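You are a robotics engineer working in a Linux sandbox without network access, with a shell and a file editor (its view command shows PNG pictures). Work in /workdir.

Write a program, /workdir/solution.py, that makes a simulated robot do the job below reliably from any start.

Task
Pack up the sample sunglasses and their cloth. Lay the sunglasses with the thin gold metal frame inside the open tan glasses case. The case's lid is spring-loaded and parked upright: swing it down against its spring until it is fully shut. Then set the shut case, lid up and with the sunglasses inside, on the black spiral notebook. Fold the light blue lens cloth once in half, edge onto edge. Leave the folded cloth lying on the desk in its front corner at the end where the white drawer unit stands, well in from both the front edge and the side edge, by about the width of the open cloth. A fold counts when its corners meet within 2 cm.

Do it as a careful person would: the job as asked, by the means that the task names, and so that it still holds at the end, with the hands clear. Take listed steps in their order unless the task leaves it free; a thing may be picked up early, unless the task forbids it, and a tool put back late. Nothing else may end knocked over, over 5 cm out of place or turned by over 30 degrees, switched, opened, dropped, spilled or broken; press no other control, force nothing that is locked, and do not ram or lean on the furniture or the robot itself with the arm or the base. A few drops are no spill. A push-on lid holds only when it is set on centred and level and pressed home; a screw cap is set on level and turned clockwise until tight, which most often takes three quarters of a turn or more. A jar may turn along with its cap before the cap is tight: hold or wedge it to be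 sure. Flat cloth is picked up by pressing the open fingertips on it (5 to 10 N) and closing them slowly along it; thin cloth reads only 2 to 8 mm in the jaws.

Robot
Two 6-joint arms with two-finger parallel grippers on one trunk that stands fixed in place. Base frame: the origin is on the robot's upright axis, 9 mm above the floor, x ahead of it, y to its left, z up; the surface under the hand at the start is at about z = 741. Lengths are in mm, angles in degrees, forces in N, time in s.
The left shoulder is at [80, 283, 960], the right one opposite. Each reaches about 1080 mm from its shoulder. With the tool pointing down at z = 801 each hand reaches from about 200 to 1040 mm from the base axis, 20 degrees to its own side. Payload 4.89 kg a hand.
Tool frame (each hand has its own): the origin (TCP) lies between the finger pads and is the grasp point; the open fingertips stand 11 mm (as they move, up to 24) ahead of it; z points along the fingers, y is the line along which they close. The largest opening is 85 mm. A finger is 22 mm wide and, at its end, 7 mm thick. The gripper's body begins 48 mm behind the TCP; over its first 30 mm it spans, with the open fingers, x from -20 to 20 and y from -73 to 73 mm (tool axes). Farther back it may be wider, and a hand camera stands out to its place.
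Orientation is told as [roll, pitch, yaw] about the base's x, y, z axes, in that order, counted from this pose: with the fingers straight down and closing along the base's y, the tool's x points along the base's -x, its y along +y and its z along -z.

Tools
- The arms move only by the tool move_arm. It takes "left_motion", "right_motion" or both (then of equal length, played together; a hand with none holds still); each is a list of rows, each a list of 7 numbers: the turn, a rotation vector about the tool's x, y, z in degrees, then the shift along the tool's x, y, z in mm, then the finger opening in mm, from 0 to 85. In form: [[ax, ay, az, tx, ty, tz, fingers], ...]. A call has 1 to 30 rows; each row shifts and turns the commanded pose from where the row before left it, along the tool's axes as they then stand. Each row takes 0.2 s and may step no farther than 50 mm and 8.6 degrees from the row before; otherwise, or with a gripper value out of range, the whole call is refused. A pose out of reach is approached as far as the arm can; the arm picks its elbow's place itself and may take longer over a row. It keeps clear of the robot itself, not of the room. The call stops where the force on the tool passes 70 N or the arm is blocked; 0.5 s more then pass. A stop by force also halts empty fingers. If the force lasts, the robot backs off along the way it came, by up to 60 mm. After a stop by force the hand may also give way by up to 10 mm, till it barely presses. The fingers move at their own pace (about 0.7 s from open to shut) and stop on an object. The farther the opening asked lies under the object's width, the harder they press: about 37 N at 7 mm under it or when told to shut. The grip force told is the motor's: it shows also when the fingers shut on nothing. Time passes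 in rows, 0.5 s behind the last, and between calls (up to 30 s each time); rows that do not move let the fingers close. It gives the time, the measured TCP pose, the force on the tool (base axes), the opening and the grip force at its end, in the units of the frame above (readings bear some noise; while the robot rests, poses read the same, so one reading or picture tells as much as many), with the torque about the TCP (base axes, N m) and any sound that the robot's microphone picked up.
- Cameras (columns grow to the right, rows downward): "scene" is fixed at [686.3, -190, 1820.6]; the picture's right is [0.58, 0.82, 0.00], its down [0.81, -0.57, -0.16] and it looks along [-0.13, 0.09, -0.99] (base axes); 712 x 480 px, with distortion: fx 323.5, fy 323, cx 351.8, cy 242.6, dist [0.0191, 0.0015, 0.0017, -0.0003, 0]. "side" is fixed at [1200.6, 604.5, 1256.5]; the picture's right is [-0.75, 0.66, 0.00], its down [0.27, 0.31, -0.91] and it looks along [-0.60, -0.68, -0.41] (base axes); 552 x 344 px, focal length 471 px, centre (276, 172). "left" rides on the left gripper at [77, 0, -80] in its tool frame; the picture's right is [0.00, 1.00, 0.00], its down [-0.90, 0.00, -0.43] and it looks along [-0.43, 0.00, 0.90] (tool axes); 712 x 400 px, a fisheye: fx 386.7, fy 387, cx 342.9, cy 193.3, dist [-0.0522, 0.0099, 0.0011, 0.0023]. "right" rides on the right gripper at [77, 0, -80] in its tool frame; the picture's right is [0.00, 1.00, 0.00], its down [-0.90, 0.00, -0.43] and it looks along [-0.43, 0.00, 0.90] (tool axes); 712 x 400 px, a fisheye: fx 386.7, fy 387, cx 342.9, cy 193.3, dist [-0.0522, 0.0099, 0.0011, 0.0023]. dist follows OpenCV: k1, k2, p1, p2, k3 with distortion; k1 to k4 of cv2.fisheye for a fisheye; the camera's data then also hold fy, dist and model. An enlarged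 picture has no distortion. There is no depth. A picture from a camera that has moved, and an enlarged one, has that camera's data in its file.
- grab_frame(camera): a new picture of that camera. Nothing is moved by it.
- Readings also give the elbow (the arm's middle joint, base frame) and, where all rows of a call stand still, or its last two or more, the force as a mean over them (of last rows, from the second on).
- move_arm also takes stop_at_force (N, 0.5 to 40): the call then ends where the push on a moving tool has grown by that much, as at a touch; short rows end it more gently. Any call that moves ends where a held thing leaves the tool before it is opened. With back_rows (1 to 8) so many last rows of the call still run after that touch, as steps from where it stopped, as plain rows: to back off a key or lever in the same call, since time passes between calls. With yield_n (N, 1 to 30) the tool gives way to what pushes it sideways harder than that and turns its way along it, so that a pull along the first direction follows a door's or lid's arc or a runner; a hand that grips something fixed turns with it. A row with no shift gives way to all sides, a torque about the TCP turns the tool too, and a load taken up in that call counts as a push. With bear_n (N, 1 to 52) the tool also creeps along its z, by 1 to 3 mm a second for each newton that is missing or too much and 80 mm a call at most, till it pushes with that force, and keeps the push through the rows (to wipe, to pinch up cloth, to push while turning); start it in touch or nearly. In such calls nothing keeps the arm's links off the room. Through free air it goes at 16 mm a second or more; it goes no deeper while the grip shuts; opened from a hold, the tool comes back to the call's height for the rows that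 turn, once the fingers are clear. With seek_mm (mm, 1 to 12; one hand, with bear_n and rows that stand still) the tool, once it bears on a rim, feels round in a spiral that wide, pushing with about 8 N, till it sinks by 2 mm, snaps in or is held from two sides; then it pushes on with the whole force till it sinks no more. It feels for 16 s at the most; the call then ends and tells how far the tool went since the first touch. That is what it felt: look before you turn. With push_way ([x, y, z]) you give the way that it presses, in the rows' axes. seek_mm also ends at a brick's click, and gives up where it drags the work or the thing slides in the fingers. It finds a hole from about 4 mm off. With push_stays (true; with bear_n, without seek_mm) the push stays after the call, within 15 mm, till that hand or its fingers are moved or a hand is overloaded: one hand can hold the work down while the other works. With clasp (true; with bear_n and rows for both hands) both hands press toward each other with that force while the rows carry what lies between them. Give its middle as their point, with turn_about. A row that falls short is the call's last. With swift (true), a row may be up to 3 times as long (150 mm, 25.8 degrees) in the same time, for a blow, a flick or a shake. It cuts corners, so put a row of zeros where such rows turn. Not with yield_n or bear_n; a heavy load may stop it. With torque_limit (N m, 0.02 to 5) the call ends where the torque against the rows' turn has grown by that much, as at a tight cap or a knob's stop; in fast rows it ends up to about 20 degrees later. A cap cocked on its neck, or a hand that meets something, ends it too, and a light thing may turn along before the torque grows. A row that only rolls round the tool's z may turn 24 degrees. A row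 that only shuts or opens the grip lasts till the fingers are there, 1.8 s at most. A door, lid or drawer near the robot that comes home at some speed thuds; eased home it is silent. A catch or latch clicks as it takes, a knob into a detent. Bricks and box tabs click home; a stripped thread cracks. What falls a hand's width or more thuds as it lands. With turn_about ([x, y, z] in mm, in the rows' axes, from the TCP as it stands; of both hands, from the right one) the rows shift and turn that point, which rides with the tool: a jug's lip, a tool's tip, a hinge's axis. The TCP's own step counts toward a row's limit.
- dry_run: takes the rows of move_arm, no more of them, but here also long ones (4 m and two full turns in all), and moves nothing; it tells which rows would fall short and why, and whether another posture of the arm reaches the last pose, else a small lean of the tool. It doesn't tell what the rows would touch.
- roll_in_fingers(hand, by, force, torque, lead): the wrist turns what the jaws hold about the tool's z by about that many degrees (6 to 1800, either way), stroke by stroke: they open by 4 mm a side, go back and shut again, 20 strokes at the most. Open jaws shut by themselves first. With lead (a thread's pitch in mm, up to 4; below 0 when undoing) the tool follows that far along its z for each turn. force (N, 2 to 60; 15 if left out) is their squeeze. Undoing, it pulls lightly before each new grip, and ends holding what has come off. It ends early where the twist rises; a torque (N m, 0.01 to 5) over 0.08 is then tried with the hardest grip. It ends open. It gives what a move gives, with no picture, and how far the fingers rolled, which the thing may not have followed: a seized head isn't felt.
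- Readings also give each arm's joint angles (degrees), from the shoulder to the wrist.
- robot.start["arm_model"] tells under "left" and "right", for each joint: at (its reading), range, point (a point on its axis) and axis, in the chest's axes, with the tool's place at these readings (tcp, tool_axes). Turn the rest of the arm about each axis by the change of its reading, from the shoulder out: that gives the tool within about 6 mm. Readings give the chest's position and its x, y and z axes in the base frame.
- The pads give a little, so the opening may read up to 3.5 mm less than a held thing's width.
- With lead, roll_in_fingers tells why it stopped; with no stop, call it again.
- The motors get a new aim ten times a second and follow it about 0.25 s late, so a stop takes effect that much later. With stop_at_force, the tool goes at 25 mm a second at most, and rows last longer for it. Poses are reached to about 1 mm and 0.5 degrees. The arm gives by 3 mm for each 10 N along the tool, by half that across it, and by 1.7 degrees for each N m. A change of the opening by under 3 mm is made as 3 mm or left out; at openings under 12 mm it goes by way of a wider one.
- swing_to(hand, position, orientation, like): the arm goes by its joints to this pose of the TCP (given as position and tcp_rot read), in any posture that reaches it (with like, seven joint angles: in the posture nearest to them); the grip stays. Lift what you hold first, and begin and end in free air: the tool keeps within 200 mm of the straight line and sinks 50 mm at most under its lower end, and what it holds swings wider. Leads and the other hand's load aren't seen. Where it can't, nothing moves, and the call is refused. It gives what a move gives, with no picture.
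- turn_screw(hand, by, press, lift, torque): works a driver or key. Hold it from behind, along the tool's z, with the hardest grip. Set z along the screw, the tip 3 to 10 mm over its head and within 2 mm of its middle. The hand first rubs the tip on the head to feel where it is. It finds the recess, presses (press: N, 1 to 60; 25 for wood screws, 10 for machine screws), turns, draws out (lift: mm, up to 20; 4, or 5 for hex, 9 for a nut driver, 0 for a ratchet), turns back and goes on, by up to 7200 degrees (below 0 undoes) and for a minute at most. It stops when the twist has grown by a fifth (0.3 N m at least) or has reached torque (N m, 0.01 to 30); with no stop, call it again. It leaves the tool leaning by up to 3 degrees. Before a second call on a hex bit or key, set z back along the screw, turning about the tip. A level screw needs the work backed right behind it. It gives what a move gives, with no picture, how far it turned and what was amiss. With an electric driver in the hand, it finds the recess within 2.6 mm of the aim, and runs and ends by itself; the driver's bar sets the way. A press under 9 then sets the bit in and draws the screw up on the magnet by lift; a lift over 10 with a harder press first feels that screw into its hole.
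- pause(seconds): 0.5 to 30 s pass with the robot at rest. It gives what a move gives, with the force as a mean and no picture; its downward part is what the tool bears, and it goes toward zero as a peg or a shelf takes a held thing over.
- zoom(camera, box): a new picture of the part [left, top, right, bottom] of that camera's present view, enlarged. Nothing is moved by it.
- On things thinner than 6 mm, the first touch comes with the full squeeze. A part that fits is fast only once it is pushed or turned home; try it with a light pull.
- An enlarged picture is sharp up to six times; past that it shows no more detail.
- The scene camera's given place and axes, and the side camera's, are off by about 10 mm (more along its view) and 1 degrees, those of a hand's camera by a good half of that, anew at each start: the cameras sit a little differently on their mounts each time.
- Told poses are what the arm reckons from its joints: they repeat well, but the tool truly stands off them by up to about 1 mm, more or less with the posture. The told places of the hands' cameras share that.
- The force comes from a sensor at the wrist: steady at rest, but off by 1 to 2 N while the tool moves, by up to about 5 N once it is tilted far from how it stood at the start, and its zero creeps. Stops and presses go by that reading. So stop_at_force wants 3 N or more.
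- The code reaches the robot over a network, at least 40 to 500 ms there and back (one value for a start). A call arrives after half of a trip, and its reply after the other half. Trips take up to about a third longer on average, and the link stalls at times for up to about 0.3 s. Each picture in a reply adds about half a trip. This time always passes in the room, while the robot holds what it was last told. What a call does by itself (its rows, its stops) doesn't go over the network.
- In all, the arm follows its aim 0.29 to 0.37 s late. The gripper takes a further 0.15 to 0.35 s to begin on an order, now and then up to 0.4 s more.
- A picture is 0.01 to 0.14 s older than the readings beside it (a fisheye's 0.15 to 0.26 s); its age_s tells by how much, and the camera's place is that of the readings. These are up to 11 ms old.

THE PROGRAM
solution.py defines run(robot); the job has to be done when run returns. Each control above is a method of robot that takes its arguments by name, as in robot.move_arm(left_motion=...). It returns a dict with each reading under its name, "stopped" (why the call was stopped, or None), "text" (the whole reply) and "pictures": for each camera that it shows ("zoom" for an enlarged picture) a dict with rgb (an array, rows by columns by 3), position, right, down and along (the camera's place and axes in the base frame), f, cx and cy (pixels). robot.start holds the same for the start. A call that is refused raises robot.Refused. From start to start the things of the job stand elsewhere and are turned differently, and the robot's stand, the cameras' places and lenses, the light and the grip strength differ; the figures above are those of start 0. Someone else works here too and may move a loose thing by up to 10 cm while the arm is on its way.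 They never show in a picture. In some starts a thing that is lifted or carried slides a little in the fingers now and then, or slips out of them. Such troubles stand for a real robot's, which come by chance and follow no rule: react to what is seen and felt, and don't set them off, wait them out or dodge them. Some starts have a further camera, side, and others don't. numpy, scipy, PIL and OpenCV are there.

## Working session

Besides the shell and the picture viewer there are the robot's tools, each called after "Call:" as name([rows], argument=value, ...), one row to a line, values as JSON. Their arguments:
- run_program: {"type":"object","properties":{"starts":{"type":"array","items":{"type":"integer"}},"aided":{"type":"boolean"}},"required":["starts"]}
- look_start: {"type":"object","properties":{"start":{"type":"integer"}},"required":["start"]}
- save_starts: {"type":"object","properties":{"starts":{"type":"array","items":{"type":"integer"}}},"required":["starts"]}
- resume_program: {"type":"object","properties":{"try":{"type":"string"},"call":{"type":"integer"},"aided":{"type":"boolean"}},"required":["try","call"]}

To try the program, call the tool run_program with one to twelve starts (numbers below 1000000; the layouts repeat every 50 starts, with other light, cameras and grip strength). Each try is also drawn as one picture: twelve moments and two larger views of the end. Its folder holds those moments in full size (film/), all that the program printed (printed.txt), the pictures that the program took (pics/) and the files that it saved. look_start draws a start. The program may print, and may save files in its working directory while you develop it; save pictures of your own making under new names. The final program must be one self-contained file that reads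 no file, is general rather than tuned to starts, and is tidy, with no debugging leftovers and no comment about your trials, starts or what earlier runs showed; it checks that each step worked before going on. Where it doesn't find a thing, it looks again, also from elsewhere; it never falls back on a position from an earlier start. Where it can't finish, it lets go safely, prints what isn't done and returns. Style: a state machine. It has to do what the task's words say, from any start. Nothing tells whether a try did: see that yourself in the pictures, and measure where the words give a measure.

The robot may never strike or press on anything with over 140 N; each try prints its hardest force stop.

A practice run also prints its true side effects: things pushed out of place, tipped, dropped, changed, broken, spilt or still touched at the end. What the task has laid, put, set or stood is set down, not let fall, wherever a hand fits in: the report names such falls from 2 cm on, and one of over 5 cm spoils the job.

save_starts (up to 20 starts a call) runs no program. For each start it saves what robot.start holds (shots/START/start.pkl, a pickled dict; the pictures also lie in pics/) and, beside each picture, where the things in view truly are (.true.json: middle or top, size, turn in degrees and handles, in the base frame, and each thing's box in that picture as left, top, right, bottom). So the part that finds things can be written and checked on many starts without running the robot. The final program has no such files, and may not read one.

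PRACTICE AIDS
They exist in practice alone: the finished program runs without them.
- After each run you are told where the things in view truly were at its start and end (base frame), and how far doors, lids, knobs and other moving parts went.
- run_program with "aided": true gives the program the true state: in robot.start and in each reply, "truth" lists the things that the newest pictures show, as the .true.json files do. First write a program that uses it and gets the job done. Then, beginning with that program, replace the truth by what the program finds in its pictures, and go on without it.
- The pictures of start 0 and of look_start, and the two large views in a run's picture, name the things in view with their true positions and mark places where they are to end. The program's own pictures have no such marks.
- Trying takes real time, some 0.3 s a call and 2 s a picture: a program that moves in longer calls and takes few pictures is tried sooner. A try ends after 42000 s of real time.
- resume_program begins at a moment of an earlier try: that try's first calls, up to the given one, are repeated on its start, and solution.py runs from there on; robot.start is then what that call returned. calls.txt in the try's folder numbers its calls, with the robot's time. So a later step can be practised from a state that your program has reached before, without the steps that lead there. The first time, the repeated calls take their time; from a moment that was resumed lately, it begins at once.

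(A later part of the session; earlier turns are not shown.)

```bash
cd /workdir && cat src/20_finding.py
```

```text
Spot = namedtuple("Spot", "centre yaw score")
Patch = namedtuple("Patch", "centre yaw size points")
Shape = namedtuple("Shape", "name tone outlines level band period contrast covered enough judge")


def ramp(value, none, full):
    return np.clip((value - none) / (full - none), 0, 1)


def placed(points, spot):
    return points @ turn(UP * spot.yaw).T + spot.centre


def local_to(spot, points):
    return (points - spot.centre) @ turn(UP * spot.yaw)


def resampled(corners, spacing):
    """Evenly spaced points along a closed outline."""
    ring = np.vstack([corners, corners[:1]]).astype(float)
    run = np.append(0, np.cumsum(np.linalg.norm(np.diff(ring, axis=0), axis=1)))
    stops = np.linspace(0, run[-1], int(run[-1] / spacing), endpoint=False)
    return np.column_stack([np.interp(stops, run, column) for column in ring.T])


def rounded_box(length, width, radius, z, spacing=6):
    signs = ((1, 1), (-1, 1), (-1, -1), (1, -1))
    return resampled([np.array([sx * (length / 2 - radius), sy * (width / 2 - radius), z])
                      + radius * heading(90 * quarter + angle)
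                      for quarter, (sx, sy) in enumerate(signs) for angle in range(0, 91, 15)], spacing)


def outward(outline):
    """Outward normals of a level, anticlockwise outline."""
    normals = np.cross(np.roll(outline, -1, 0) - np.roll(outline, 1, 0), UP)
    return normals / np.linalg.norm(normals, axis=1, keepdims=True)


def lens_outlines():
    flat = np.array([(9.5, 5), (11, -3), (15, -11), (22, -16), (38, -14.5), (54, -9), (60, -2), (63, 10),
                     (62, 15), (50, 16.5), (30, 15.5), (15, 12)])
    lens = resampled(np.column_stack([flat, 23 - 6 * (flat[:, 0] / 63) ** 2]), 4)
    return [lens, lens[::-1] * [-1, 1, 1]]


def wood_colour(view):
    red, green, blue = cv2.split(view.soft)
    wood = (red > 1.15 * green) & (red > 1.8 * blue) & (red > 70)
    return np.median(view.soft[wood], axis=0) if wood.sum() > 2000 else np.array([165, 100, 50], np.float32)


def shades(view):
    """Brightness and warmth of each pixel, both 1 for the desk's wood."""
    rgb, wood = view.soft, wood_colour(view)
    return rgb.max(-1) / wood[0], (rgb[..., 0] - rgb[..., 2]) / (wood[0] - wood[2])


def gleam(view):
    """How much yellower than the wood the thin things in a view are."""
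    (red, green, blue), wood = cv2.split(view.soft), wood_colour(view)
    hue = (wood[1] - wood[2]) / (wood[0] - wood[2]) + 0.05
    yellow = np.maximum(green - blue - hue * (red - blue), 0) / wood[0]
    return yellow - cv2.morphologyEx(cv2.GaussianBlur(yellow, (0, 0), 2), cv2.MORPH_OPEN, np.ones((19, 19)))


# A tone marks each pixel: 1 if it looks like the thing, -1 if like the thing's surroundings.

def lens_tone(view):
    bright, warm = shades(view)
    light = np.abs(warm) + 0.6 * bright
    wires = cv2.morphologyEx(light, cv2.MORPH_TOPHAT, np.ones((9, 9)))
    return cv2.erode(1 - 2 * ramp(light + wires, 0.45, 0.9), np.ones((3, 3)))


def lining_tone(view):
    bright, warm = shades(view)
    return ramp(bright + warm, 0.55, 0.35) - ramp(warm, 0.15, 0.4)


def notebook_tone(view):
    bright, warm = shades(view)
    grey = ramp(np.abs(warm), 0.4, 0.22) * ramp(bright, 1.0, 0.7) * ramp(bright, 0.18, 0.3)
    return grey - np.maximum(ramp(warm, 0.3, 0.55), ramp(bright, 0.9, 1.2))


def leather_tone(view):
    bright, warm = shades(view)
    colour = np.log(view.rgb + 40)
    grain = np.linalg.norm(cv2.GaussianBlur(colour, (0, 0), 1.8) - cv2.GaussianBlur(colour, (0, 0), 4), axis=-1)
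    smooth = ramp(cv2.GaussianBlur(grain, (0, 0), 1.5), 0.03, 0.008)
    return smooth * (1 + ramp(warm, 0.15, 0.3) * ramp(bright, 0.4, 0.55) * ramp(warm / (bright + 0.01), 1.05, 0.88)) - 1


def wood_tone(view):
    bright, warm = shades(view)
    return 2 * ramp(warm / (bright + 0.05), 0.6, 1.0) - 1


def search(view, tone, shape, near, reach, count):
    """The places and turns, within reach of a point, at which a shape best covers its tone."""
    cell = 3.0
    radius = max(np.linalg.norm(outline[:, :2], axis=1).max() for outline in shape.outlines) + shape.band[1]
    half = int(radius / cell) + 1
    grid = level_grid(near, near[2] + shape.level, reach + half * cell, cell)
    plan, seen = view.sample(tone, grid)

    def filled(yaw, grown):
        mask = np.zeros((2 * half + 1,) * 2, np.float32)
        for outline in shape.outlines:
            points = (outline + (grown - cell / 2) * outward(outline)) @ turn(UP * yaw).T
            cv2.fillPoly(mask, [np.round((points[:, :2] / cell + half) * 16).astype(np.int32)], 1, shift=4)
        return mask

    yaws, responses = np.arange(0, min(shape.period, 180), 6), []
    for yaw in yaws:
        inside = filled(yaw, shape.band[0])
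        around = filled(yaw, shape.band[1]) - inside
        responses.append(cv2.matchTemplate(plan * seen, inside / inside.sum() - around / around.sum(), cv2.TM_CCORR))
    best, turns = np.max(responses, 0), yaws[np.argmax(responses, 0)]
    peaks = np.argwhere((best == cv2.dilate(best, np.ones((7, 7)))) & (best > 0.15))
    peaks = sorted(map(tuple, peaks), key=lambda peak: -best[peak])[:count]
    return [Spot(grid[row + half, column + half] - UP * shape.level, turns[row, column], 0) for row, column in peaks]


def edge_offsets(view, points, normals):
    """For each outline point: how far out the nearest strong edge lies, its contrast, and if it is in sight."""
    pixel = np.clip(np.linalg.norm(points.mean(0) - view.position) / view.focal[0], 0.7, 2.0)
    steps = np.arange(-12, 13) * pixel / 2
    colours, seen = view.sample(view.soft, points[:, None] + steps[:, None] * normals[:, None])
    change = np.linalg.norm(colours[:, 6:] - colours[:, :-6], axis=-1)
    peak = change.argmax(1)
    crisp = (peak > 0) & (peak < change.shape[1] - 1)
    return steps[3:-3][peak], change.max(1) * crisp, seen.all(1)


def fit_outline(view, points, normals, spot, contrast):
    """Moves an outline onto the edges near it; the score is the share of it that has an edge."""
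    moves = np.array(list(itertools.product(range(-3, 4), repeat=2)), float) @ np.eye(2, 3)
    lever = np.degrees(1 / np.linalg.norm(points[:, :2], axis=1).max())
    for step in (2.5, 1.0):
        trials = []
        for yaw in spot.yaw + np.arange(-3, 4) * step * lever:
            sides = [view.sample(view.soft, placed(points + way * (step + 0.5) * normals, spot._replace(yaw=yaw))
                                 + step * moves[:, None]) for way in (-0.8, 0.8)]
            change = np.linalg.norm(sides[0][0] - sides[1][0], axis=-1) * sides[0][1] * sides[1][1]
            merit = np.tanh(change / (2.5 * contrast)).mean(1)
            trials.append(Spot(spot.centre + step * moves[merit.argmax()], yaw, merit.max()))
        spot = max(trials, key=lambda trial: trial.score)
    for _ in range(4):
        spin = turn(UP * spot.yaw)
        offsets, strength, seen = edge_offsets(view, placed(points, spot), normals @ spin.T)
        weight = seen * ramp(strength, contrast / 2, 1.5 * contrast) / (1 + (offsets / 2) ** 2)
        effect = np.column_stack([normals[:, :2], np.radians(np.cross(points, normals)[:, 2])])
        dx, dy, dyaw = np.linalg.solve(effect.T * weight @ effect + np.eye(3), effect.T * weight @ offsets)
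        support = (seen & (strength > contrast) & (np.abs(offsets) < 3)).sum() / max(seen.sum(), 0.75 * len(seen))
        spot = Spot(spot.centre + spin @ [dx, dy, 0], wrap(spot.yaw + dyaw), support)
    return spot


def cover(view, tone, outline):
    """How well the inside of an outline shows the tone."""
    middle = outline.mean(0)
    values, seen = view.sample(tone, middle + np.array([0.25, 0.5, 0.65, 0.8])[:, None, None] * (outline - middle))
    return float(np.mean((values[seen] + 1) / 2)) if seen.any() else 0.0


def find(view, shape, near, reach):
    """Where a thing of this shape stands, within reach of a point on its support; None if it isn't seen."""
    tone = shape.tone(view).astype(np.float32)
    found = []
    for rough in search(view, tone, shape, near, reach, 6):
        for flip in range(0, shape.period, 180):
            spot = fit_outline(view, *edges_of(shape), rough._replace(yaw=rough.yaw + flip), shape.contrast)
            covered = min(cover(view, tone, placed(outline, spot)) for outline in shape.outlines)
            spot = spot._replace(score=spot.score * ramp(covered, *shape.covered))
            found.append(shape.judge(view, tone, spot) if shape.judge else spot)
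    return max((spot for spot in found if spot.score >= shape.enough), key=lambda spot: spot.score, default=None)


def track(view, points, normals, spot):
    """A known thing seen in part from close by; None if it no longer stands where it stood."""
    seen = view.sample(view.clear, placed(points, spot)[None])[1][0]
    if seen.sum() < 20:
        return spot
    spot = fit_outline(view, points[seen], normals[seen], spot, 30)
    return spot if spot.score > 0.65 else None


def edges_of(shape):
    return np.vstack(shape.outlines), np.vstack([outward(outline) for outline in shape.outlines])


def judge_gold_frame(view, tone, spot):
    """Keeps a pair of dark patches only if a light, yellow bridge joins them and a light rim runs round them."""
    points, normals = edges_of(GLASSES)
    rim, _ = view.sample(tone, placed(points + np.arange(4)[:, None, None] * normals, spot))
    bridge = placed(np.array([[(x, y, 23) for x in range(-6, 7, 2)] for y in range(8, 14)]), spot)
    light, _ = view.sample(tone, bridge)
    red, green, blue = view.sample(view.soft, bridge)[0].mean((0, 1))
    gold = ramp(light.min(0).mean(), 0.3, -0.3) * ramp(green / (red + 1), 0.45, 0.55) * ramp(green - blue, 0, 10)
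    return spot._replace(score=spot.score * gold * ramp(np.mean(rim.min(0) < 0.6), 0.5, 0.8))


def lid_axes(angle):
    return turn([-angle, 0, 0])


def lid_edges(angle):
    """The outline of the lid's lining and its normals, in the case's frame."""
    points, normals = edges_of(OPEN_CASE)
    return (points - HINGE) @ lid_axes(angle).T + HINGE, normals @ lid_axes(angle).T


def lid_angle(view, tone, case):
    """How far the lid of this case stands open, and how well the picture bears that out."""
    fits = [(0.0, 0)]
    for angle in range(30, 116, 2):
        sight = local_to(case, view.position) - HINGE
        if sight @ lid_axes(angle)[:, 2] < -0.12 * np.linalg.norm(sight):
            points, normals = lid_edges(angle)
            (inner, outer), seen = view.sample(tone, placed(points + np.array([[[-5]], [[4]]]) * normals, case))
            fits.append((np.mean(ramp(inner, -1, 1) * ramp(inner - outer, 0, 1.5) * seen.all(0)), angle))
    return max(fits)[::-1]


def judge_raised_lid(view, tone, spot):
    """Turns a dark opening so that the hinge is at its +y side, and marks it down if no lid stands there."""
    sides = [spot, spot._replace(yaw=wrap(spot.yaw + 180))]
    proofs = [lid_angle(view, tone, side)[1] for side in sides]
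    return sides[np.argmax(proofs)]._replace(score=spot.score * (0.6 + 0.4 * ramp(max(proofs), 0.3, 0.7)))


HINGE = np.array([0.0, 39.5, 22.0])
GLASSES = Shape("gold sunglasses", lens_tone, lens_outlines(), 21, (-2, 4), 360, 20, (0.15, 0.45), 0.5, judge_gold_frame)
OPEN_CASE = Shape("open case", lining_tone, [rounded_box(162, 72, 11, 22)], 22, (0, 6), 180, 30, (0.3, 0.75), 0.35, judge_raised_lid)
SHUT_CASE = Shape("shut case", leather_tone, [rounded_box(167, 77, 14, 38)], 38, (-5, 5), 180, 7, (0.3, 0.8), 0.65, None)
NOTEBOOK = Shape("notebook", notebook_tone, [rounded_box(210, 152, 3, 12)], 12, (0, 12), 180, 20, (0.2, 0.8), 0.45, None)
CLOTH_SIZE = 150
CLOTH_OUTLINE = rounded_box(CLOTH_SIZE, CLOTH_SIZE, 1, 1)


def find_desk_corner(view, z):
    """The desk's front corner at the drawer unit's end; its x runs along the side edge, its y along the front edge."""
    tone = wood_tone(view).astype(np.float32)
    fits = []
    for yaw in np.arange(-20, 20.1, 0.5):
        grid = placed(level_grid((0, 0), 0, 450, 3), Spot(view.onto(view.centre, z), yaw, 0))
        plan, seen = view.sample(tone, grid)
        seen[:8] = seen[:, :8] = False
        edges = []
        for wood, known in ((plan, seen), (plan.T, seen.T)):
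            rise = sum((np.roll(wood, -gap, 1) - np.roll(wood, gap, 1)) / 4
                       * np.roll(known, -gap, 1) * np.roll(known, gap, 1) for gap in (1, 4))
            stretch = cv2.blur(rise, (1, 35), anchor=(0, 0), borderType=cv2.BORDER_CONSTANT).clip(0)
            edges.append(np.sqrt(stretch * np.roll(stretch, -35, 0)))
        enclosed = np.flip(np.flip((plan > 0.4) & seen).cumsum(0).cumsum(1))
        merit = np.sqrt(edges[0] * edges[1].T) * ramp(enclosed / (enclosed.max() + 1), 0.7, 0.9)
        fits.append(Spot(grid.reshape(-1, 3)[merit.argmax()], yaw, merit.max()))
    corner = max(fits, key=lambda fit: fit.score)
    return corner if corner.score > 0.45 else None


def patch_of(points, z):
    """The rectangle round some level points. Its x points away from the robot, along the short side if there is one."""
    (x, y), sides, yaw = cv2.minAreaRect(points[:, :2].astype(np.float32))
    period = 180 if min(sides) < 0.8 * max(sides) else 90
    patch = Patch(np.array([x, y, z]), wrap(yaw + 90 * np.argmin(sides), period), None, points)
    return patch._replace(size=np.ptp(local_to(patch, points), axis=0)[:2] + 1)


def find_gold_frame(view, near, reach):
    """The gold sunglasses, however they lie, as the rectangle round their frame with its x along them."""
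    grid = level_grid(near, near[2] + 22, reach + 75, 1.0)
    gold, seen = view.sample(gleam(view), grid)
    for least, join in ((0.03, 7), (0.02, 9), (0.045, 7), (0.013, 9), (0.02, 17)):
        wires = cv2.morphologyEx((gold * seen > least).astype(np.uint8), cv2.MORPH_OPEN, np.ones((2, 2)))
        labels = cv2.connectedComponents(cv2.dilate(wires, np.ones((join, join))))[1] * wires
        amounts = np.bincount(labels.ravel(), (gold * wires).ravel())
        for label in sorted(np.flatnonzero(amounts > 10), key=lambda label: -amounts[label]):
            frame = patch_of(grid[labels == label], near[2])
            if 14 < frame.size[0] < 70 and 128 < frame.size[1] < 158:
                return frame._replace(yaw=frame.yaw + 90, size=frame.size[::-1])
    return None


def find_cloth(view, near, reach):
    """The bluest light patch of fitting size on the wood, as the rectangle round it."""
    grid = level_grid(near, near[2] + 1, reach + CLOTH_SIZE / 2, 1.0)
    layers = [np.log((view.soft[..., 2] + 5) / (view.soft[..., 0] + 5)), shades(view)[0], wood_tone(view)]
    plan, seen = view.sample(np.dstack(layers).astype(np.float32), grid)
    blueness, bright, wood = cv2.split(plan)
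    blueness[~seen | (bright < 0.35)] = -9
    seeds = cv2.erode(np.where(bright > 0.55, blueness, -9), np.ones((25, 25)))
    while seeds.max() > 0:
        seed = np.unravel_index(seeds.argmax(), seeds.shape)
        alike = cv2.morphologyEx((blueness > seeds[seed] - 0.2).astype(np.uint8), cv2.MORPH_CLOSE, np.ones((5, 5)))
        _, labels = cv2.connectedComponents(cv2.morphologyEx(alike, cv2.MORPH_OPEN, np.ones((5, 5))))
        patch = labels == labels[seed]
        seeds[patch] = -9
        around = np.abs(cv2.distanceTransform((~patch).astype(np.uint8), cv2.DIST_L2, 3) - 14) < 7
        if 0.2 < patch.sum() / CLOTH_SIZE ** 2 < 1.15 and np.mean(wood[around] > -0.3) > 0.35:
            return patch_of(grid[patch], near[2])
    return None


def fold_gap(view, cloth):
    """How far the corners of a folded cloth's upper layer lie short of the lower ones; below 0 if beyond them."""
    surplus = 2 * cloth.size[0] - CLOTH_SIZE + 3
    if len(cloth.points) < 0.9 * cloth.size.prod():
        return -surplus
    depths, seams = np.arange(7, cloth.size[0] - 25), []
    for side in (-1, 1):
        strip = np.array([[(cloth.size[0] / 2 - depth, side * y, 1) for depth in depths] for y in range(56, 64)])
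        shade = np.log(view.sample(view.soft, placed(strip, cloth))[0].mean((0, 2)))
        seams.append(depths[2 + np.argmax(np.abs(shade[3:] - shade[:-3]) > 0.05)])
    return max(surplus, np.mean(seams) if min(seams) > 12 else 0)
```

```bash
cd /workdir && cat src/30_motion.py src/40_planning.py
```

```text
class Stuck(Exception):
    """The job cannot go on."""


class Hand:
    """One arm with its gripper and camera."""

    def __init__(self, robot, name):
        self.robot, self.name = robot, name
        self.mount = np.zeros(6)
        self.heard_click = False
        self.read(robot.start)
        self.asked = min(85.0, self.opening)

    def read(self, reply, yaw=0.0):
        self.pose = np.array([*reply[f"{self.name}_position"], *reply[f"{self.name}_tcp_rot"]], float)
        self.pose[5] = yaw + wrap(self.pose[5] - yaw)
        self.opening = reply[f"{self.name}_opening"]
        self.squeeze = reply[f"{self.name}_finger_force"]

    def steps(self, way, step, swing=7):
        poses = [self.pose]
        for pose in way:
            poses += between(poses[-1], pose, step, swing)
        return poses

    def rows(self, poses):
        return [[*map(float, Rotation.from_matrix(tool_axes(a[3:]).T @ tool_axes(b[3:])).as_rotvec(degrees=True)),
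                 *map(float, into_tool(a, b[:3])), self.asked] for a, b in zip(poses, poses[1:])]

    def send(self, rows, yaw, **options):
        reply = self.robot.move_arm(**{f"{self.name}_motion": rows}, **options)
        self.heard_click |= "click" in reply["text"]
        jaws_unsettled = "left the tool" in (reply["stopped"] or "")
        self.read(self.robot.pause(seconds=1) if jaws_unsettled else reply, yaw)
        return not reply["stopped"]

    def reaches(self, *way):
        """Whether the arm can take all these poses."""
        lead = self.steps(way[:1], 500, 60)
        picks = np.linspace(0, len(way) - 1, min(len(way), 22)).round().astype(int)
        reply = self.robot.dry_run(**{f"{self.name}_motion": self.rows(lead + [way[pick] for pick in picks[1:]])})
        return "fall short" not in reply["text"]

    def move(self, *way, step=40, opening=None, rest=0, **options):
        """Goes through these poses; False if something stopped it."""
        self.asked = self.asked if opening is None else float(opening)
        poses = self.steps(way, step) + [way[-1]] * rest
        legs = (poses[first:first + 31] for first in range(0, len(poses) - 1, 30))
        return all(self.send(self.rows(leg), (leg[0][5] + leg[-1][5]) / 2, **options) for leg in legs)

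    def feel(self, *way, force=3, step=2):
        """Creeps through these poses; True if it touched something on the way."""
        return not self.move(*way, step=step, stop_at_force=force)

    def grip(self, *openings, **options):
        self.asked = float(openings[-1])
        rows = [[0.0] * 6 + [float(opening)] for opening in openings + openings[-1:] * 3]
        self.send(rows, self.pose[5], **options)

    def is_at(self, pose):
        return np.linalg.norm(self.pose[:3] - pose[:3]) < 4 and np.abs(self.pose[3:] - pose[3:]).max() < 3

    def holds(self, width):
        return (self.squeeze > 2 or self.opening > self.asked + 1.5) and width[0] < self.opening < width[1]

    def look(self):
        picture = self.robot.grab_frame(camera=self.name)["pictures"][self.name]
        return View(picture, self.pose, self.opening, self.mount)
GLASSES_BODY = np.vstack([rounded_box(141, 36, 10, z, 15) for z in (0, 23)])
GLASSES_OPENING, NUDGE_OPENING = 54, 60
CASE_BODY = np.vstack([rounded_box(172, 82, 10, z, 15) for z in (0, 46)])
CASE_FLOOR, CASE_RIM, CASE_GRIPPED_AT, CASE_TOP, NOTEBOOK_TOP = 3, 22, 24.5, 44, 13
CASE_WALLS, CASE_OPENING = rounded_box(164, 74, 12, CASE_RIM, 3), np.array([80, 35])
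PINCH_OPENING, PINCH_DEPTH, FOLD_SPAN = 25, 18, 116
FINGERTIPS = UP * tip_ahead(PINCH_OPENING)

Scene = namedtuple("Scene", "case lid notebook")
Hold = namedtuple("Hold", "yaw roll pitch lens away")


def hand_body(opening):
    """Points over the outside of the gripper and its camera, in the tool frame."""
    tip, half = tip_ahead(opening), opening / 2
    sections = [(tip, 11, half + 7), (tip - 19, 11, half + 11), (tip - 38, 14, half + 22), (-35, 18, half + 28),
                (-55, 20, half + 33), (-78, 20, min(half + 38, 73)), (-100, 40, 60), (-130, 45, 45)]
    fingers = [(sx * x, sy * y, z) for z, x, y in sections for sx in (-1, 1)
               for sy in ((-1, 1) if z > -48 else (-1, -0.6, -0.2, 0.2, 0.6, 1))]
    return np.array(fingers + list(itertools.product((50, 78, 105), (-22, 0, 22), (-72, -105))))


def lowest_tip(pose, opening):
    return min(from_tool(pose, finger_hull(opening, side)[0])[:, 2].min() for side in (-1, 1))


def box_gap(points, low, high):
    outside = np.maximum(np.subtract(low, points), np.subtract(points, high))
    return (np.linalg.norm(np.maximum(outside, 0), axis=1) + np.minimum(outside.max(1), 0)).min()


def lid_gap(points, scene):
    shut = (local_to(scene.case, points) - HINGE) @ lid_axes(scene.lid) + HINGE
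    return box_gap(shut, (-84, -39, CASE_RIM), (84, 39, CASE_TOP))


def low_gap(points, scene):
    return min(box_gap(local_to(scene.case, points), (-84, -39, -30), (84, 39, CASE_RIM)),
               box_gap(local_to(scene.notebook, points), (-105, -78, -30), (105, 78, NOTEBOOK_TOP)))


def approach(pose, height):
    """The way down to a pose: upright at first, then along the fingers."""
    near = backed(pose, 40)
    return [shifted(near, UP * (height - 40)), near, pose]


def glasses_grasp(glasses, hold):
    """The pose that takes the sunglasses across one lens, with the fingertips just off their support."""
    yaw = hold.yaw + wrap(glasses.yaw - hold.yaw, 180)
    pose = pose_with(glasses.centre + UP * 16 + heading(yaw) * 29 * hold.lens, (hold.roll, hold.pitch, yaw), (0, 0, 12))
    clearance = 0.7 if not glasses.score else 2.5 if hold.roll or hold.pitch else 5
    return backed(pose, glasses.centre[2] + clearance - lowest_tip(pose, 35))


def laying_pose(grasp, glasses, hold, case):
    """The pose that puts the held sunglasses on the case's floor, with the hand leaning away from the lid."""
    yaw = wrap(case.yaw + (180 if hold.away < 0 else 0) - wrap(glasses.yaw - grasp[5], 180))
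    angles = (hold.away * np.clip(hold.away * hold.roll, 10, 13), hold.pitch, yaw)
    return pose_with(case.centre + UP * (CASE_FLOOR + 16), angles, into_tool(grasp, glasses.centre + UP * 16))


def above_walls(pose, case):
    """The pose, drawn back so far that the jaws pass over the walls of the case."""
    walls = into_tool(pose, placed(CASE_WALLS, case))
    return backed(pose, max([0] + [tip_ahead(2 * abs(y) - 14) + 1 - z for x, y, z in walls
                                   if abs(x) < 14 and abs(y) < GLASSES_OPENING / 2 + 7]))


def glasses_holds(glasses, scene, tried_ends):
    """The ways to hold the sunglasses: the roomiest and most upright first, an end already tried later."""
    body, costs = hand_body(GLASSES_OPENING), {}
    yaws = wrap(glasses.yaw), wrap(glasses.yaw + 180)
    for yaw, lean, pitch, lens, away in itertools.product(yaws, (0, 10, 16, 22), (0, -12, 12), (-1, 1), (-1, 1)):
        hold = Hold(yaw, lean * away, pitch, lens, away)
        grasp = glasses_grasp(glasses, hold)
        swept = np.vstack([from_tool(pose, body) for pose in approach(grasp, 70) + [backed(grasp, 20)]])
        cramped = max(0, 14 - lid_gap(swept, scene)) + max(0, 3 - low_gap(swept, scene)) / 2
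        cramped += max(0, 80 - apart(glasses.centre + heading(yaw) * 29 * lens, scene.case.centre)) / 5
        wound = max(abs(yaw), abs(laying_pose(grasp, glasses, hold, scene.case)[5]))
        repeats = sum(end @ heading(yaw) * lens > 0 for end in tried_ends)
        costs[hold] = cramped + 8 * repeats + (lean / 8) ** 2 + (pitch / 8) ** 2 + 0.7 * lens + (wound / 105) ** 4
    return sorted(costs, key=costs.get)


def lifting_way(grasp, glasses, scene):
    """The way up from a grasp; sunglasses close behind the lid are first drawn out from under it."""
    body = placed(GLASSES_BODY, glasses)
    column = np.vstack([body + UP * rise for rise in range(0, 110, 10)])

    def cost(shift):
        cramped = max(0, 10 - lid_gap(column + shift, scene)) + max(0, -low_gap(body + shift, scene)) / 2
        return 10 * cramped + np.linalg.norm(shift)

    if local_to(scene.case, glasses.centre)[1] < HINGE[1] or not cost(np.zeros(3)):
        return [shifted(grasp, UP * 36)]
    aside = min((heading(scene.case.yaw + angle) * reach for angle in range(0, 181, 30) for reach in range(5, 60, 5)), key=cost)
    return [shifted(grasp, aside + UP * rise) for rise in (3, 3, 36)]


def carrying_ways(start, end, load, scene):
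    """Ways between two poses that pass the lid: round it if they can, else over it. Low, short ones come first."""
    body = np.vstack([hand_body(35), load])
    middle = load.mean(0)
    margin = np.clip(min(lid_gap(from_tool(pose, body), scene) for pose in (start, end)) - 1, 3, 9)
    ends = [np.append(from_tool(pose, middle), pose[3:]) for pose in (start, end)]
    turned = np.append(ends[0][:3], end[3:])

    def beside(x, y):
        return shifted(ends[1], turn(UP * scene.case.yaw) @ [x, y, 0])

    firsts = [[], [turned], [shifted(stop, (70, 0, 0)) for stop in (ends[0], turned)]]
    lasts = [[]] + [[beside(x, -60)] for x in (0, -170, 170)]
    detours = [first + last for first in firsts for last in lasts]
    detours += [[beside(x, 125), beside(x, -15)] for x in (-175, 175, -215, 215)]
    ways = []
    for detour in detours:
        stops = [ends[0], *detour, ends[1]]
        poses = [start] + [pose_with(stop[:3], stop[3:], middle)
                           for a, b in zip(stops, stops[1:]) for stop in between(a, b, 15, 6)]
        rises = [next(rise for rise in itertools.count(0, 10) if lid_gap(points + UP * rise, scene) > margin)
                 for points in (from_tool(pose, body) for pose in poses)]
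        rises = maximum_filter1d([rise and rise + 10 for rise in rises], 5)
        way = [shifted(pose, UP * rise) for pose, rise in zip(poses, rises)] + [end]
        ways.append((len(poses) + rises.sum() / 12, len(ways), way))
    return [way for _, _, way in sorted(ways)]


def overhang(frame, case):
    """How far a frame reaches out of the case's opening; where, and which way, in the case's frame."""
    points = local_to(case, frame.points)
    sides = np.array([(1, 0, 0), (-1, 0, 0), (0, -1, 0)])
    beyond = points @ sides.T - CASE_OPENING[[0, 0, 1]]
    side = beyond.max(0).argmax()
    return beyond.max(), points[beyond[:, side] > beyond.max() - 4].mean(0) + 2 * sides[side], sides[side]


def facing_lid(case):
    """The hand's yaw that sets both fingers in a row along the case."""
    yaw = wrap(case.yaw + 90)
    return yaw if abs(yaw) < 130 else wrap(yaw, 180)


def nudging_way(frame, case, lean):
    """The way on which the pad of the lower finger of a leaning hand lifts an overhanging frame inwards."""
    beyond, point, outwards = overhang(frame, case)
    yaw = facing_lid(case) if outwards[0] else wrap(case.yaw, 180)
    finger = np.sign(outwards @ heading(yaw + 90 - case.yaw))
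    edge = np.array([point[0], min(point[1], 18), CASE_RIM]) - beyond * outwards
    stops = [(beyond + 14, 45), (beyond + 14, -3), (7, -3), (0, 9), (-12, 13), (-7, 45)]
    return [pose_with(placed(edge + out * outwards + up * UP, case), (-lean * finger, 0, yaw),
                      (0, finger * NUDGE_OPENING / 2, tip_ahead(NUDGE_OPENING))) for out, up in stops]


def lid_contact(case, angle):
    """The point on the lid's top edge that the fingertips bear on, with the lid at this angle."""
    crest = np.array([0, -70, 13]) @ lid_axes(angle).T + HINGE + UP * 8
    return placed(crest, case)


def case_grasp(case, angles):
    yaw = angles[2] + wrap(case.yaw - angles[2], 180)
    return pose_with(case.centre + UP * CASE_GRIPPED_AT, (*angles[:2], yaw))


def over_cloth(cloth, x, z, roll=0):
    """The pose with the fingertips over the cloth's middle line, closing along it."""
    return pose_with(placed(np.array([x, 0, z]), cloth), (roll, 0, cloth.yaw + 90), FINGERTIPS)


def folding_arc(cloth, start, span):
    """The arc on which a pinched edge is laid over, with the hand coming to lean that way."""
    return [over_cloth(cloth, start + span * (1 - np.cos(angle)) / 2, 1 + 55 * np.sin(angle) + 3.8 * angle,
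                       min(45, 17.2 * angle)) for angle in np.linspace(0.2, np.pi, 22)]
```

```bash
cd /workdir && cat src/50_job.py
```

```text
GLASSES_WIDTH, CASE_WIDTH, CLOTH_THICKNESS = (10, 46), (71, 86), 0.6
LID_OPENING, LATCHED_TOP = 40, 42
CLOTH_INSET = 1.22 * CLOTH_SIZE
STEPS = {"glasses": "lay the sunglasses in the case", "lid": "shut the lid", "case": "set the case on the notebook",
         "cloth": "fold the cloth and leave it in the desk's corner"}
LOOKOUTS = {"left": [(410, 340), (410, 90), (410, 590), (620, 340), (620, 90), (620, 590)],
            "right": [(420, -190), (420, -400), (620, -190), (420, 20)]}


def unmoved(now, before, tolerance):
    return now is not None and apart(now.centre, before.centre) < tolerance and abs(wrap(now.yaw - before.yaw, 180)) < 12


def find_open_case(view, near, reach):
    return find(view, OPEN_CASE, near, reach)


class Job:
    """The state machine. Each state is a method that does or checks one step and returns the next state."""

    VISITS = 14

    def __init__(self, robot):
        self.left, self.right = Hand(robot, "left"), Hand(robot, "right")
        self.desk = 750.0
        self.desk_felt = False
        self.surveys = {}
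        self.glasses = self.case = self.lid = self.notebook = self.cloth = self.cloth_place = None
        self.frame = self.hold = self.grasp = None
        self.tried_ends = []
        self.edge_curled = False
        self.nudges = self.missed_pinches = self.fold_pulls = self.fold_gap = 0
        self.done = set()

    def run(self):
        state, visits = self.survey, Counter()
        while state:
            visits[state] += 1
            if visits[state] > self.VISITS:
                raise Stuck(f"no progress at '{state.__name__}'")
            state = state()

    # Moving about and looking

    def on_desk(self, point):
        return np.array([point[0], point[1], self.desk])

    def scene(self):
        return Scene(self.case, self.lid, self.notebook)

    def travel(self, hand, goal, opening=85):
        """Goes to a pose by a way above everything on the desk."""
        start, end = (at_height(pose, max(pose[2], self.desk + 150)) for pose in (hand.pose, goal))
        risen = hand.is_at(start) or hand.move(start, step=25)
        if not (risen and hand.move(end, goal, opening=opening, rest=1)):
            raise Stuck(f"the {hand.name} arm is blocked")
        if not hand.is_at(goal):
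            hand.move(goal, rest=1)

    def view_of(self, hand, point, distance=300, yaw=0, slant=0):
        self.travel(hand, eye_pose(point, distance, yaw, slant))
        return hand.look()

    def park(self, hand):
        side = 1 if hand is self.left else -1
        self.travel(hand, np.array([480, 400 * side, self.desk + 300, 0, 0, 0]))

    def locate(self, hand, name, last, finder):
        """Looks for a thing where it last was, then all over the desk; gives it and a view from straight above."""
        places = [(self.on_desk(last.centre), 320)] if last else []
        for place, distance in places + [(self.on_desk(place), 440) for place in LOOKOUTS[hand.name]]:
            view = self.view_of(hand, place, distance)
            spot = finder(view, place, 0.7 * distance)
            if spot and (distance > 320 or apart(spot.centre, place) > 40):
                place = self.on_desk(spot.centre)
                view = self.view_of(hand, place, 320)
                spot = finder(view, place, 150)
            if spot:
                return spot, view
        raise Stuck(f"no picture shows the {name}")

    def note_desk_height(self, z):
        """Takes over a height felt by touch, and corrects the cameras by it."""
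        self.desk, self.desk_felt = z, True
        for hand in (self.left, self.right):
            hand.mount = calibrate(self.surveys[hand], LOOKOUTS[hand.name][0], z, 0.01)[0]
        self.case, self.notebook, self.glasses = (spot._replace(centre=self.on_desk(spot.centre))
                                                  for spot in (self.case, self.notebook, self.glasses))

    # States: getting to know the desk

    def survey(self):
        """Finds how the hand cameras sit, how high the desk is, and roughly where the things are."""
        heights = []
        for hand in (self.right, self.left):
            middle = self.on_desk(LOOKOUTS[hand.name][0])
            views = self.surveys.setdefault(hand, [])
            aim = middle + [60 + 10 * len(views), 0, 0]
            views += [self.view_of(hand, aim, 340, 70, 27), self.view_of(hand, aim, 320, -70, 17),
                      self.view_of(hand, middle, 520)]
            mount, height, agreeing = calibrate(views, middle, self.desk, 12)
            if agreeing < 50:
                return self.survey
            hand.mount = mount
            heights.append(height)
            if hand is self.right:
                self.park(hand)
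        self.desk = float(np.mean(heights))
        overview = self.left.look()
        self.glasses, self.case, self.notebook = (find(overview, shape, self.on_desk(middle), 450)
                                                  for shape in (GLASSES, OPEN_CASE, NOTEBOOK))
        self.notebook = self.notebook or self.locate(self.left, NOTEBOOK.name, None, self.find_notebook)[0]
        return self.check_open_case

    # States: the sunglasses

    def check_open_case(self):
        """Looks into the case: are the sunglasses lying wholly inside?"""
        self.case, view = self.locate(self.left, OPEN_CASE.name, self.case, find_open_case)
        self.lid, proof = lid_angle(view, lining_tone(view), self.case)
        if proof < 0.3:
            self.case = None
            return self.check_open_case
        self.done.discard("glasses")
        self.frame = find_gold_frame(view, self.case.centre, 60) if self.hold else None
        if self.frame is None or (np.abs(local_to(self.case, self.frame.centre)[:2]) > (60, 32)).any():
            return self.take_glasses
        beyond = (np.abs(local_to(self.case, self.frame.points)[:, :2]) - CASE_OPENING).max()
        if beyond < min(self.nudges - 3.5, 1.5):
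            self.done.add("glasses")
            return self.shut_lid
        self.nudges += 1
        if abs(wrap(self.frame.yaw - self.case.yaw, 180)) > 30 or self.nudges % 5 == 0:
            return self.take_glasses
        return self.nudge_glasses if overhang(self.frame, self.case)[0] > 3 else self.centre_glasses

    def centre_glasses(self):
        """Rests the fingertips on the sunglasses and draws them clear of the walls, where the lid would pinch them."""
        hand = self.left
        offset = self.case.centre - self.frame.centre
        point = placed(np.minimum(local_to(self.case, self.frame.centre), (60, 15, 0)), self.case)
        touch = pose_with(point + UP * 12, (0, 0, facing_lid(self.case)), UP * tip_ahead(NUDGE_OPENING))
        self.travel(hand, shifted(touch, UP * 50), NUDGE_OPENING)
        if hand.feel(touch):
            goal = hand.pose + [*offset, 0, 0, wrap(self.case.yaw - self.frame.yaw, 180)]
            hand.move(hand.pose, hand.pose, goal, step=2, bear_n=2)
        return self.check_open_case

    def nudge_glasses(self):
        """Eases the part of the sunglasses that rests on the rim into the case."""
        hand = self.left
        ways = (nudging_way(self.frame, self.case, lean) for lean in (35, 24))
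        way = next((way for way in ways if hand.reaches(*way)), None)
        if way is None:
            return self.take_glasses
        self.travel(hand, way[0], NUDGE_OPENING)
        hand.feel(*way[1:], force=4, step=3)
        return self.check_open_case

    def find_glasses(self, view, near, reach):
        """The sunglasses by their lenses; near where they left the fingers, also by their frame alone."""
        spot = find(view, GLASSES, near, reach)
        if spot is None and self.hold:
            frame = find_gold_frame(view, self.on_desk(self.glasses.centre), 100)
            return frame and Spot(frame.centre, frame.yaw, 0)
        return spot

    def carrying_way(self, start, laying, grasp):
        load = into_tool(grasp, placed(GLASSES_BODY, self.glasses))
        ways = carrying_ways(start, backed(laying, 36), load, self.scene())
        return next((way for way in ways if self.left.reaches(*way)), None)

    def choose_hold(self):
        for hold in glasses_holds(self.glasses, self.scene(), self.tried_ends):
            grasp = glasses_grasp(self.glasses, hold)
            laying = laying_pose(grasp, self.glasses, hold, self.case)
            if (self.left.reaches(*approach(backed(grasp, -8), 125)) and self.left.reaches(*approach(laying, 125))
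                    and self.carrying_way(lifting_way(grasp, self.glasses, self.scene())[-1], laying, grasp)):
                return hold
        raise Stuck("the sunglasses are out of reach")

    def take_glasses(self):
        hand = self.left
        self.glasses, _ = self.locate(hand, GLASSES.name, self.glasses, self.find_glasses)
        self.hold = self.choose_hold()
        for stage in (0, 1):
            above = approach(glasses_grasp(self.glasses, self.hold), 125)[stage]
            if stage == 0:
                self.travel(hand, above, GLASSES_OPENING)
            elif hand.feel(at_height(above, hand.pose[2]), above, above, force=6, step=10):
                return self.check_open_case
            if self.glasses.score:
                seen = find(hand.look(), GLASSES, self.glasses.centre, 40)
                if not unmoved(seen, self.glasses, 15):
                    return self.check_open_case
                self.glasses = seen
        grasp = glasses_grasp(self.glasses, self.hold)
        hand.move(backed(grasp, 40), step=10)
        self.tried_ends.append(heading(grasp[5]) * self.hold.lens)
        touched = hand.feel(above_walls(backed(grasp, -12), self.case))
        tip = lowest_tip(hand.pose, GLASSES_OPENING) - self.desk
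        if tip > CASE_RIM + 8:
            hand.move(backed(grasp, 40), step=10)
            return self.check_open_case
        if touched and not self.desk_felt and abs(tip) < 6:
            self.note_desk_height(self.desk + tip)
            grasp, tip = glasses_grasp(self.glasses, self.hold), 0
        hand.move(above_walls(backed(grasp, tip if touched else 0), self.case), step=5)
        hand.grip(42, 42, 32)
        while hand.squeeze < 7 and hand.asked > GLASSES_WIDTH[0] + 4:
            hand.grip(hand.asked - 4)
        self.grasp = hand.pose
        if hand.holds(GLASSES_WIDTH):
            hand.move(*lifting_way(self.grasp, self.glasses, self.scene()), step=8, rest=1)
        if not hand.holds(GLASSES_WIDTH):
            return self.free_left_hand
        self.tried_ends = []
        return self.lay_glasses

    def free_left_hand(self):
        """Opens the fingers a little and draws them back from the sunglasses."""
        hand = self.left
        self.glasses = self.glasses._replace(centre=from_tool(hand.pose, into_tool(self.grasp, self.glasses.centre)))
        hand.grip(min(hand.opening + 10, 85))
        hand.move(backed(hand.pose, 35), step=6)
        hand.move(backed(hand.pose, 50), step=20)
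        return self.check_open_case

    def lay_glasses(self):
        """Carries the sunglasses over the case, checks both there, and lowers them to its floor."""
        hand = self.left
        way = self.carrying_way(hand.pose, laying_pose(self.grasp, self.glasses, self.hold, self.case), self.grasp)
        if way is None:
            hand.feel(at_height(hand.pose, self.desk))
            return self.free_left_hand
        arrived = hand.move(*way, rest=1)
        if not hand.holds(GLASSES_WIDTH):
            return self.free_left_hand
        if not arrived:
            return self.lay_glasses
        view = hand.look()
        view.hide(from_tool(hand.pose, into_tool(self.grasp, placed(GLASSES_BODY, self.glasses))))
        case = self.track_case(view)
        if case is None:
            return self.find_case_again
        self.case = case
        laying = laying_pose(self.grasp, self.glasses, self.hold, self.case)
        hand.move(backed(laying, 32), step=10)
        hand.feel(backed(laying, -8))
        return self.free_left_hand

    def track_case(self, view):
        return track(view, *map(np.vstack, zip(edges_of(OPEN_CASE), lid_edges(self.lid))), self.case)

    def find_case_again(self):
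        """Looks for the case with the sunglasses in the hand."""
        hand = self.left
        load = into_tool(self.grasp, placed(GLASSES_BODY, self.glasses))
        for aside in (170, -170):
            place = self.case.centre + heading(hand.pose[5] + 90) * aside
            self.travel(hand, eye_pose(place, 290, hand.pose[5]), opening=None)
            view = hand.look()
            view.hide(from_tool(hand.pose, load))
            case = find(view, OPEN_CASE, self.case.centre, 160)
            if case and case.score > 0.62:
                self.case = case
                return self.lay_glasses
        raise Stuck("no picture shows the open case")

    # States: the case

    def shut_lid(self):
        """Bears lightly on the lid's top edge, so that the case stays put, and draws it over until it falls shut."""
        hand = self.left

        def on_lid(angle):
            return pose_with(lid_contact(self.case, angle), (0, 0, facing_lid(self.case)), UP * tip_ahead(LID_OPENING))

        self.travel(hand, shifted(on_lid(self.lid), UP * 30), LID_OPENING)
        case = self.track_case(hand.look())
        if case is None:
            return self.check_open_case
        self.case = case
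        hand.move(shifted(on_lid(self.lid), UP * 14), step=10)
        if not hand.feel(shifted(on_lid(self.lid), -UP * 8)):
            return self.check_open_case
        hand.heard_click = False
        offset = UP * (hand.pose - on_lid(self.lid))[2]
        arc = [shifted(on_lid(angle), offset) for angle in [self.lid] * 2 + list(np.linspace(self.lid, 40, 26))]
        hand.move(*arc, bear_n=5)
        rest_of_way = [at_height(pose, min(pose[2], hand.pose[2])) for pose in map(on_lid, (32, 24, 16))]
        if hand.feel(*rest_of_way, at_height(on_lid(16), on_lid(0)[2] - 9), force=8, step=3):
            return self.press_lid_home
        return self.check_shut_case if hand.heard_click else self.check_open_case

    def press_lid_home(self):
        """Presses on the lowered lid, harder each time, until its catch has taken."""
        hand = self.left
        for force in (0, 16, 24, 32):
            if force:
                hand.move(hand.pose, rest=8, bear_n=force)
            hand.move(shifted(hand.pose, UP * (8 + force / 2)), step=4)
            hand.feel(shifted(hand.pose, -UP * 40))
            gap = lowest_tip(hand.pose, LID_OPENING) - self.desk - LATCHED_TOP
            if gap > 9:
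                break
            if hand.heard_click or (self.desk_felt and gap < 1):
                return self.check_shut_case
        raise Stuck("the lid does not go home")

    def find_shut_case(self, view, near, reach):
        """The shut case, on the desk or on the notebook."""
        spots = [find(view, SHUT_CASE, near + UP * raised, reach) for raised in (0, NOTEBOOK_TOP)]
        fitting = [spot for spot, raised in zip(spots, (False, True))
                   if spot and (np.abs(local_to(self.notebook, spot.centre)[:2]) < (105, 78)).all() == raised]
        return max(fitting, key=lambda spot: spot.score, default=None)

    def find_notebook(self, view, near, reach):
        """The notebook, also with the shut case on it."""
        case = find(view, SHUT_CASE, near + UP * NOTEBOOK_TOP, reach)
        if case:
            view.hide(placed(CASE_BODY, case))
        return find(view, NOTEBOOK, near, reach)

    def check_shut_case(self):
        """Looks at the notebook and the shut case: does the one stand wholly on the other?"""
        self.done.add("lid")
        self.notebook, _ = self.locate(self.left, NOTEBOOK.name, self.notebook, self.find_notebook)
        self.case, _ = self.locate(self.left, SHUT_CASE.name, self.case, self.find_shut_case)
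        foot = local_to(self.notebook, placed(SHUT_CASE.outlines[0], self.case))
        if (np.abs(foot[:, :2]) < (110, 82)).all():
            self.done.add("case")
            self.park(self.left)
            return None if "cloth" in self.done else self.find_corner
        self.done.discard("case")
        return self.take_case

    def take_case(self):
        hand = self.left
        yaw = wrap(self.case.yaw, 180)
        leans = [(roll, pitch, yaw) for roll in (0, 6, -6) for pitch in (0, 12, 24, -12)]
        angles = next((lean for lean in leans if hand.reaches(*approach(case_grasp(self.case, lean), 130))), None)
        if angles is None:
            raise Stuck("the case is out of reach")
        self.travel(self.right, eye_pose(self.notebook.centre, 500, 90, 42))
        self.travel(hand, backed(case_grasp(self.case, angles), 140))
        for height, must_show in ((55, True), (40, False)):
            seen = find(hand.look(), SHUT_CASE, self.case.centre, 30)
            if unmoved(seen, self.case, 15):
                self.case = seen
            elif seen or must_show:
                return self.check_shut_case
            hand.move(backed(case_grasp(self.case, angles), height), step=20, rest=1)
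        self.grasp = case_grasp(self.case, angles)
        if hand.feel(self.grasp, force=5, step=3) and not hand.is_at(self.grasp):
            return self.check_shut_case
        hand.grip(81, 68)
        if hand.holds(CASE_WIDTH):
            hand.move(at_height(hand.pose, self.desk + CASE_GRIPPED_AT + NOTEBOOK_TOP + 17), step=8, rest=1)
        return self.set_case if hand.holds(CASE_WIDTH) else self.release_case

    def set_case(self):
        """Carries the case over the notebook, has the other hand's camera confirm that, and lowers it."""
        hand = self.left
        for _ in range(3):
            over = self.notebook.centre + UP * (CASE_GRIPPED_AT + NOTEBOOK_TOP + 17)
            yaws = sorted((wrap(self.notebook.yaw), wrap(self.notebook.yaw + 180)), key=lambda yaw: abs(yaw - 15))
            goals = [pose_with(over, (0, self.grasp[4], yaw)) for yaw in yaws]
            hand.move(next((goal for goal in goals if hand.reaches(goal)), goals[0]), step=20, rest=1)
            if not hand.holds(CASE_WIDTH):
                return self.release_case
            view = self.right.look()
            view.hide(from_tool(hand.pose, into_tool(self.grasp, placed(CASE_BODY, self.case))))
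            view.hide(from_tool(hand.pose, hand_body(hand.opening)))
            notebook = find(view, NOTEBOOK._replace(enough=0.35), self.notebook.centre, 130)
            if notebook is None or unmoved(notebook, self.notebook, 20):
                break
            self.notebook = notebook
        hand.feel(shifted(hand.pose, -UP * 36), force=6)
        return self.release_case

    def release_case(self):
        hand = self.left
        self.case = self.case._replace(centre=hand.pose[:3])
        hand.grip(85)
        hand.move(backed(hand.pose, 45), step=8)
        return self.check_shut_case
```

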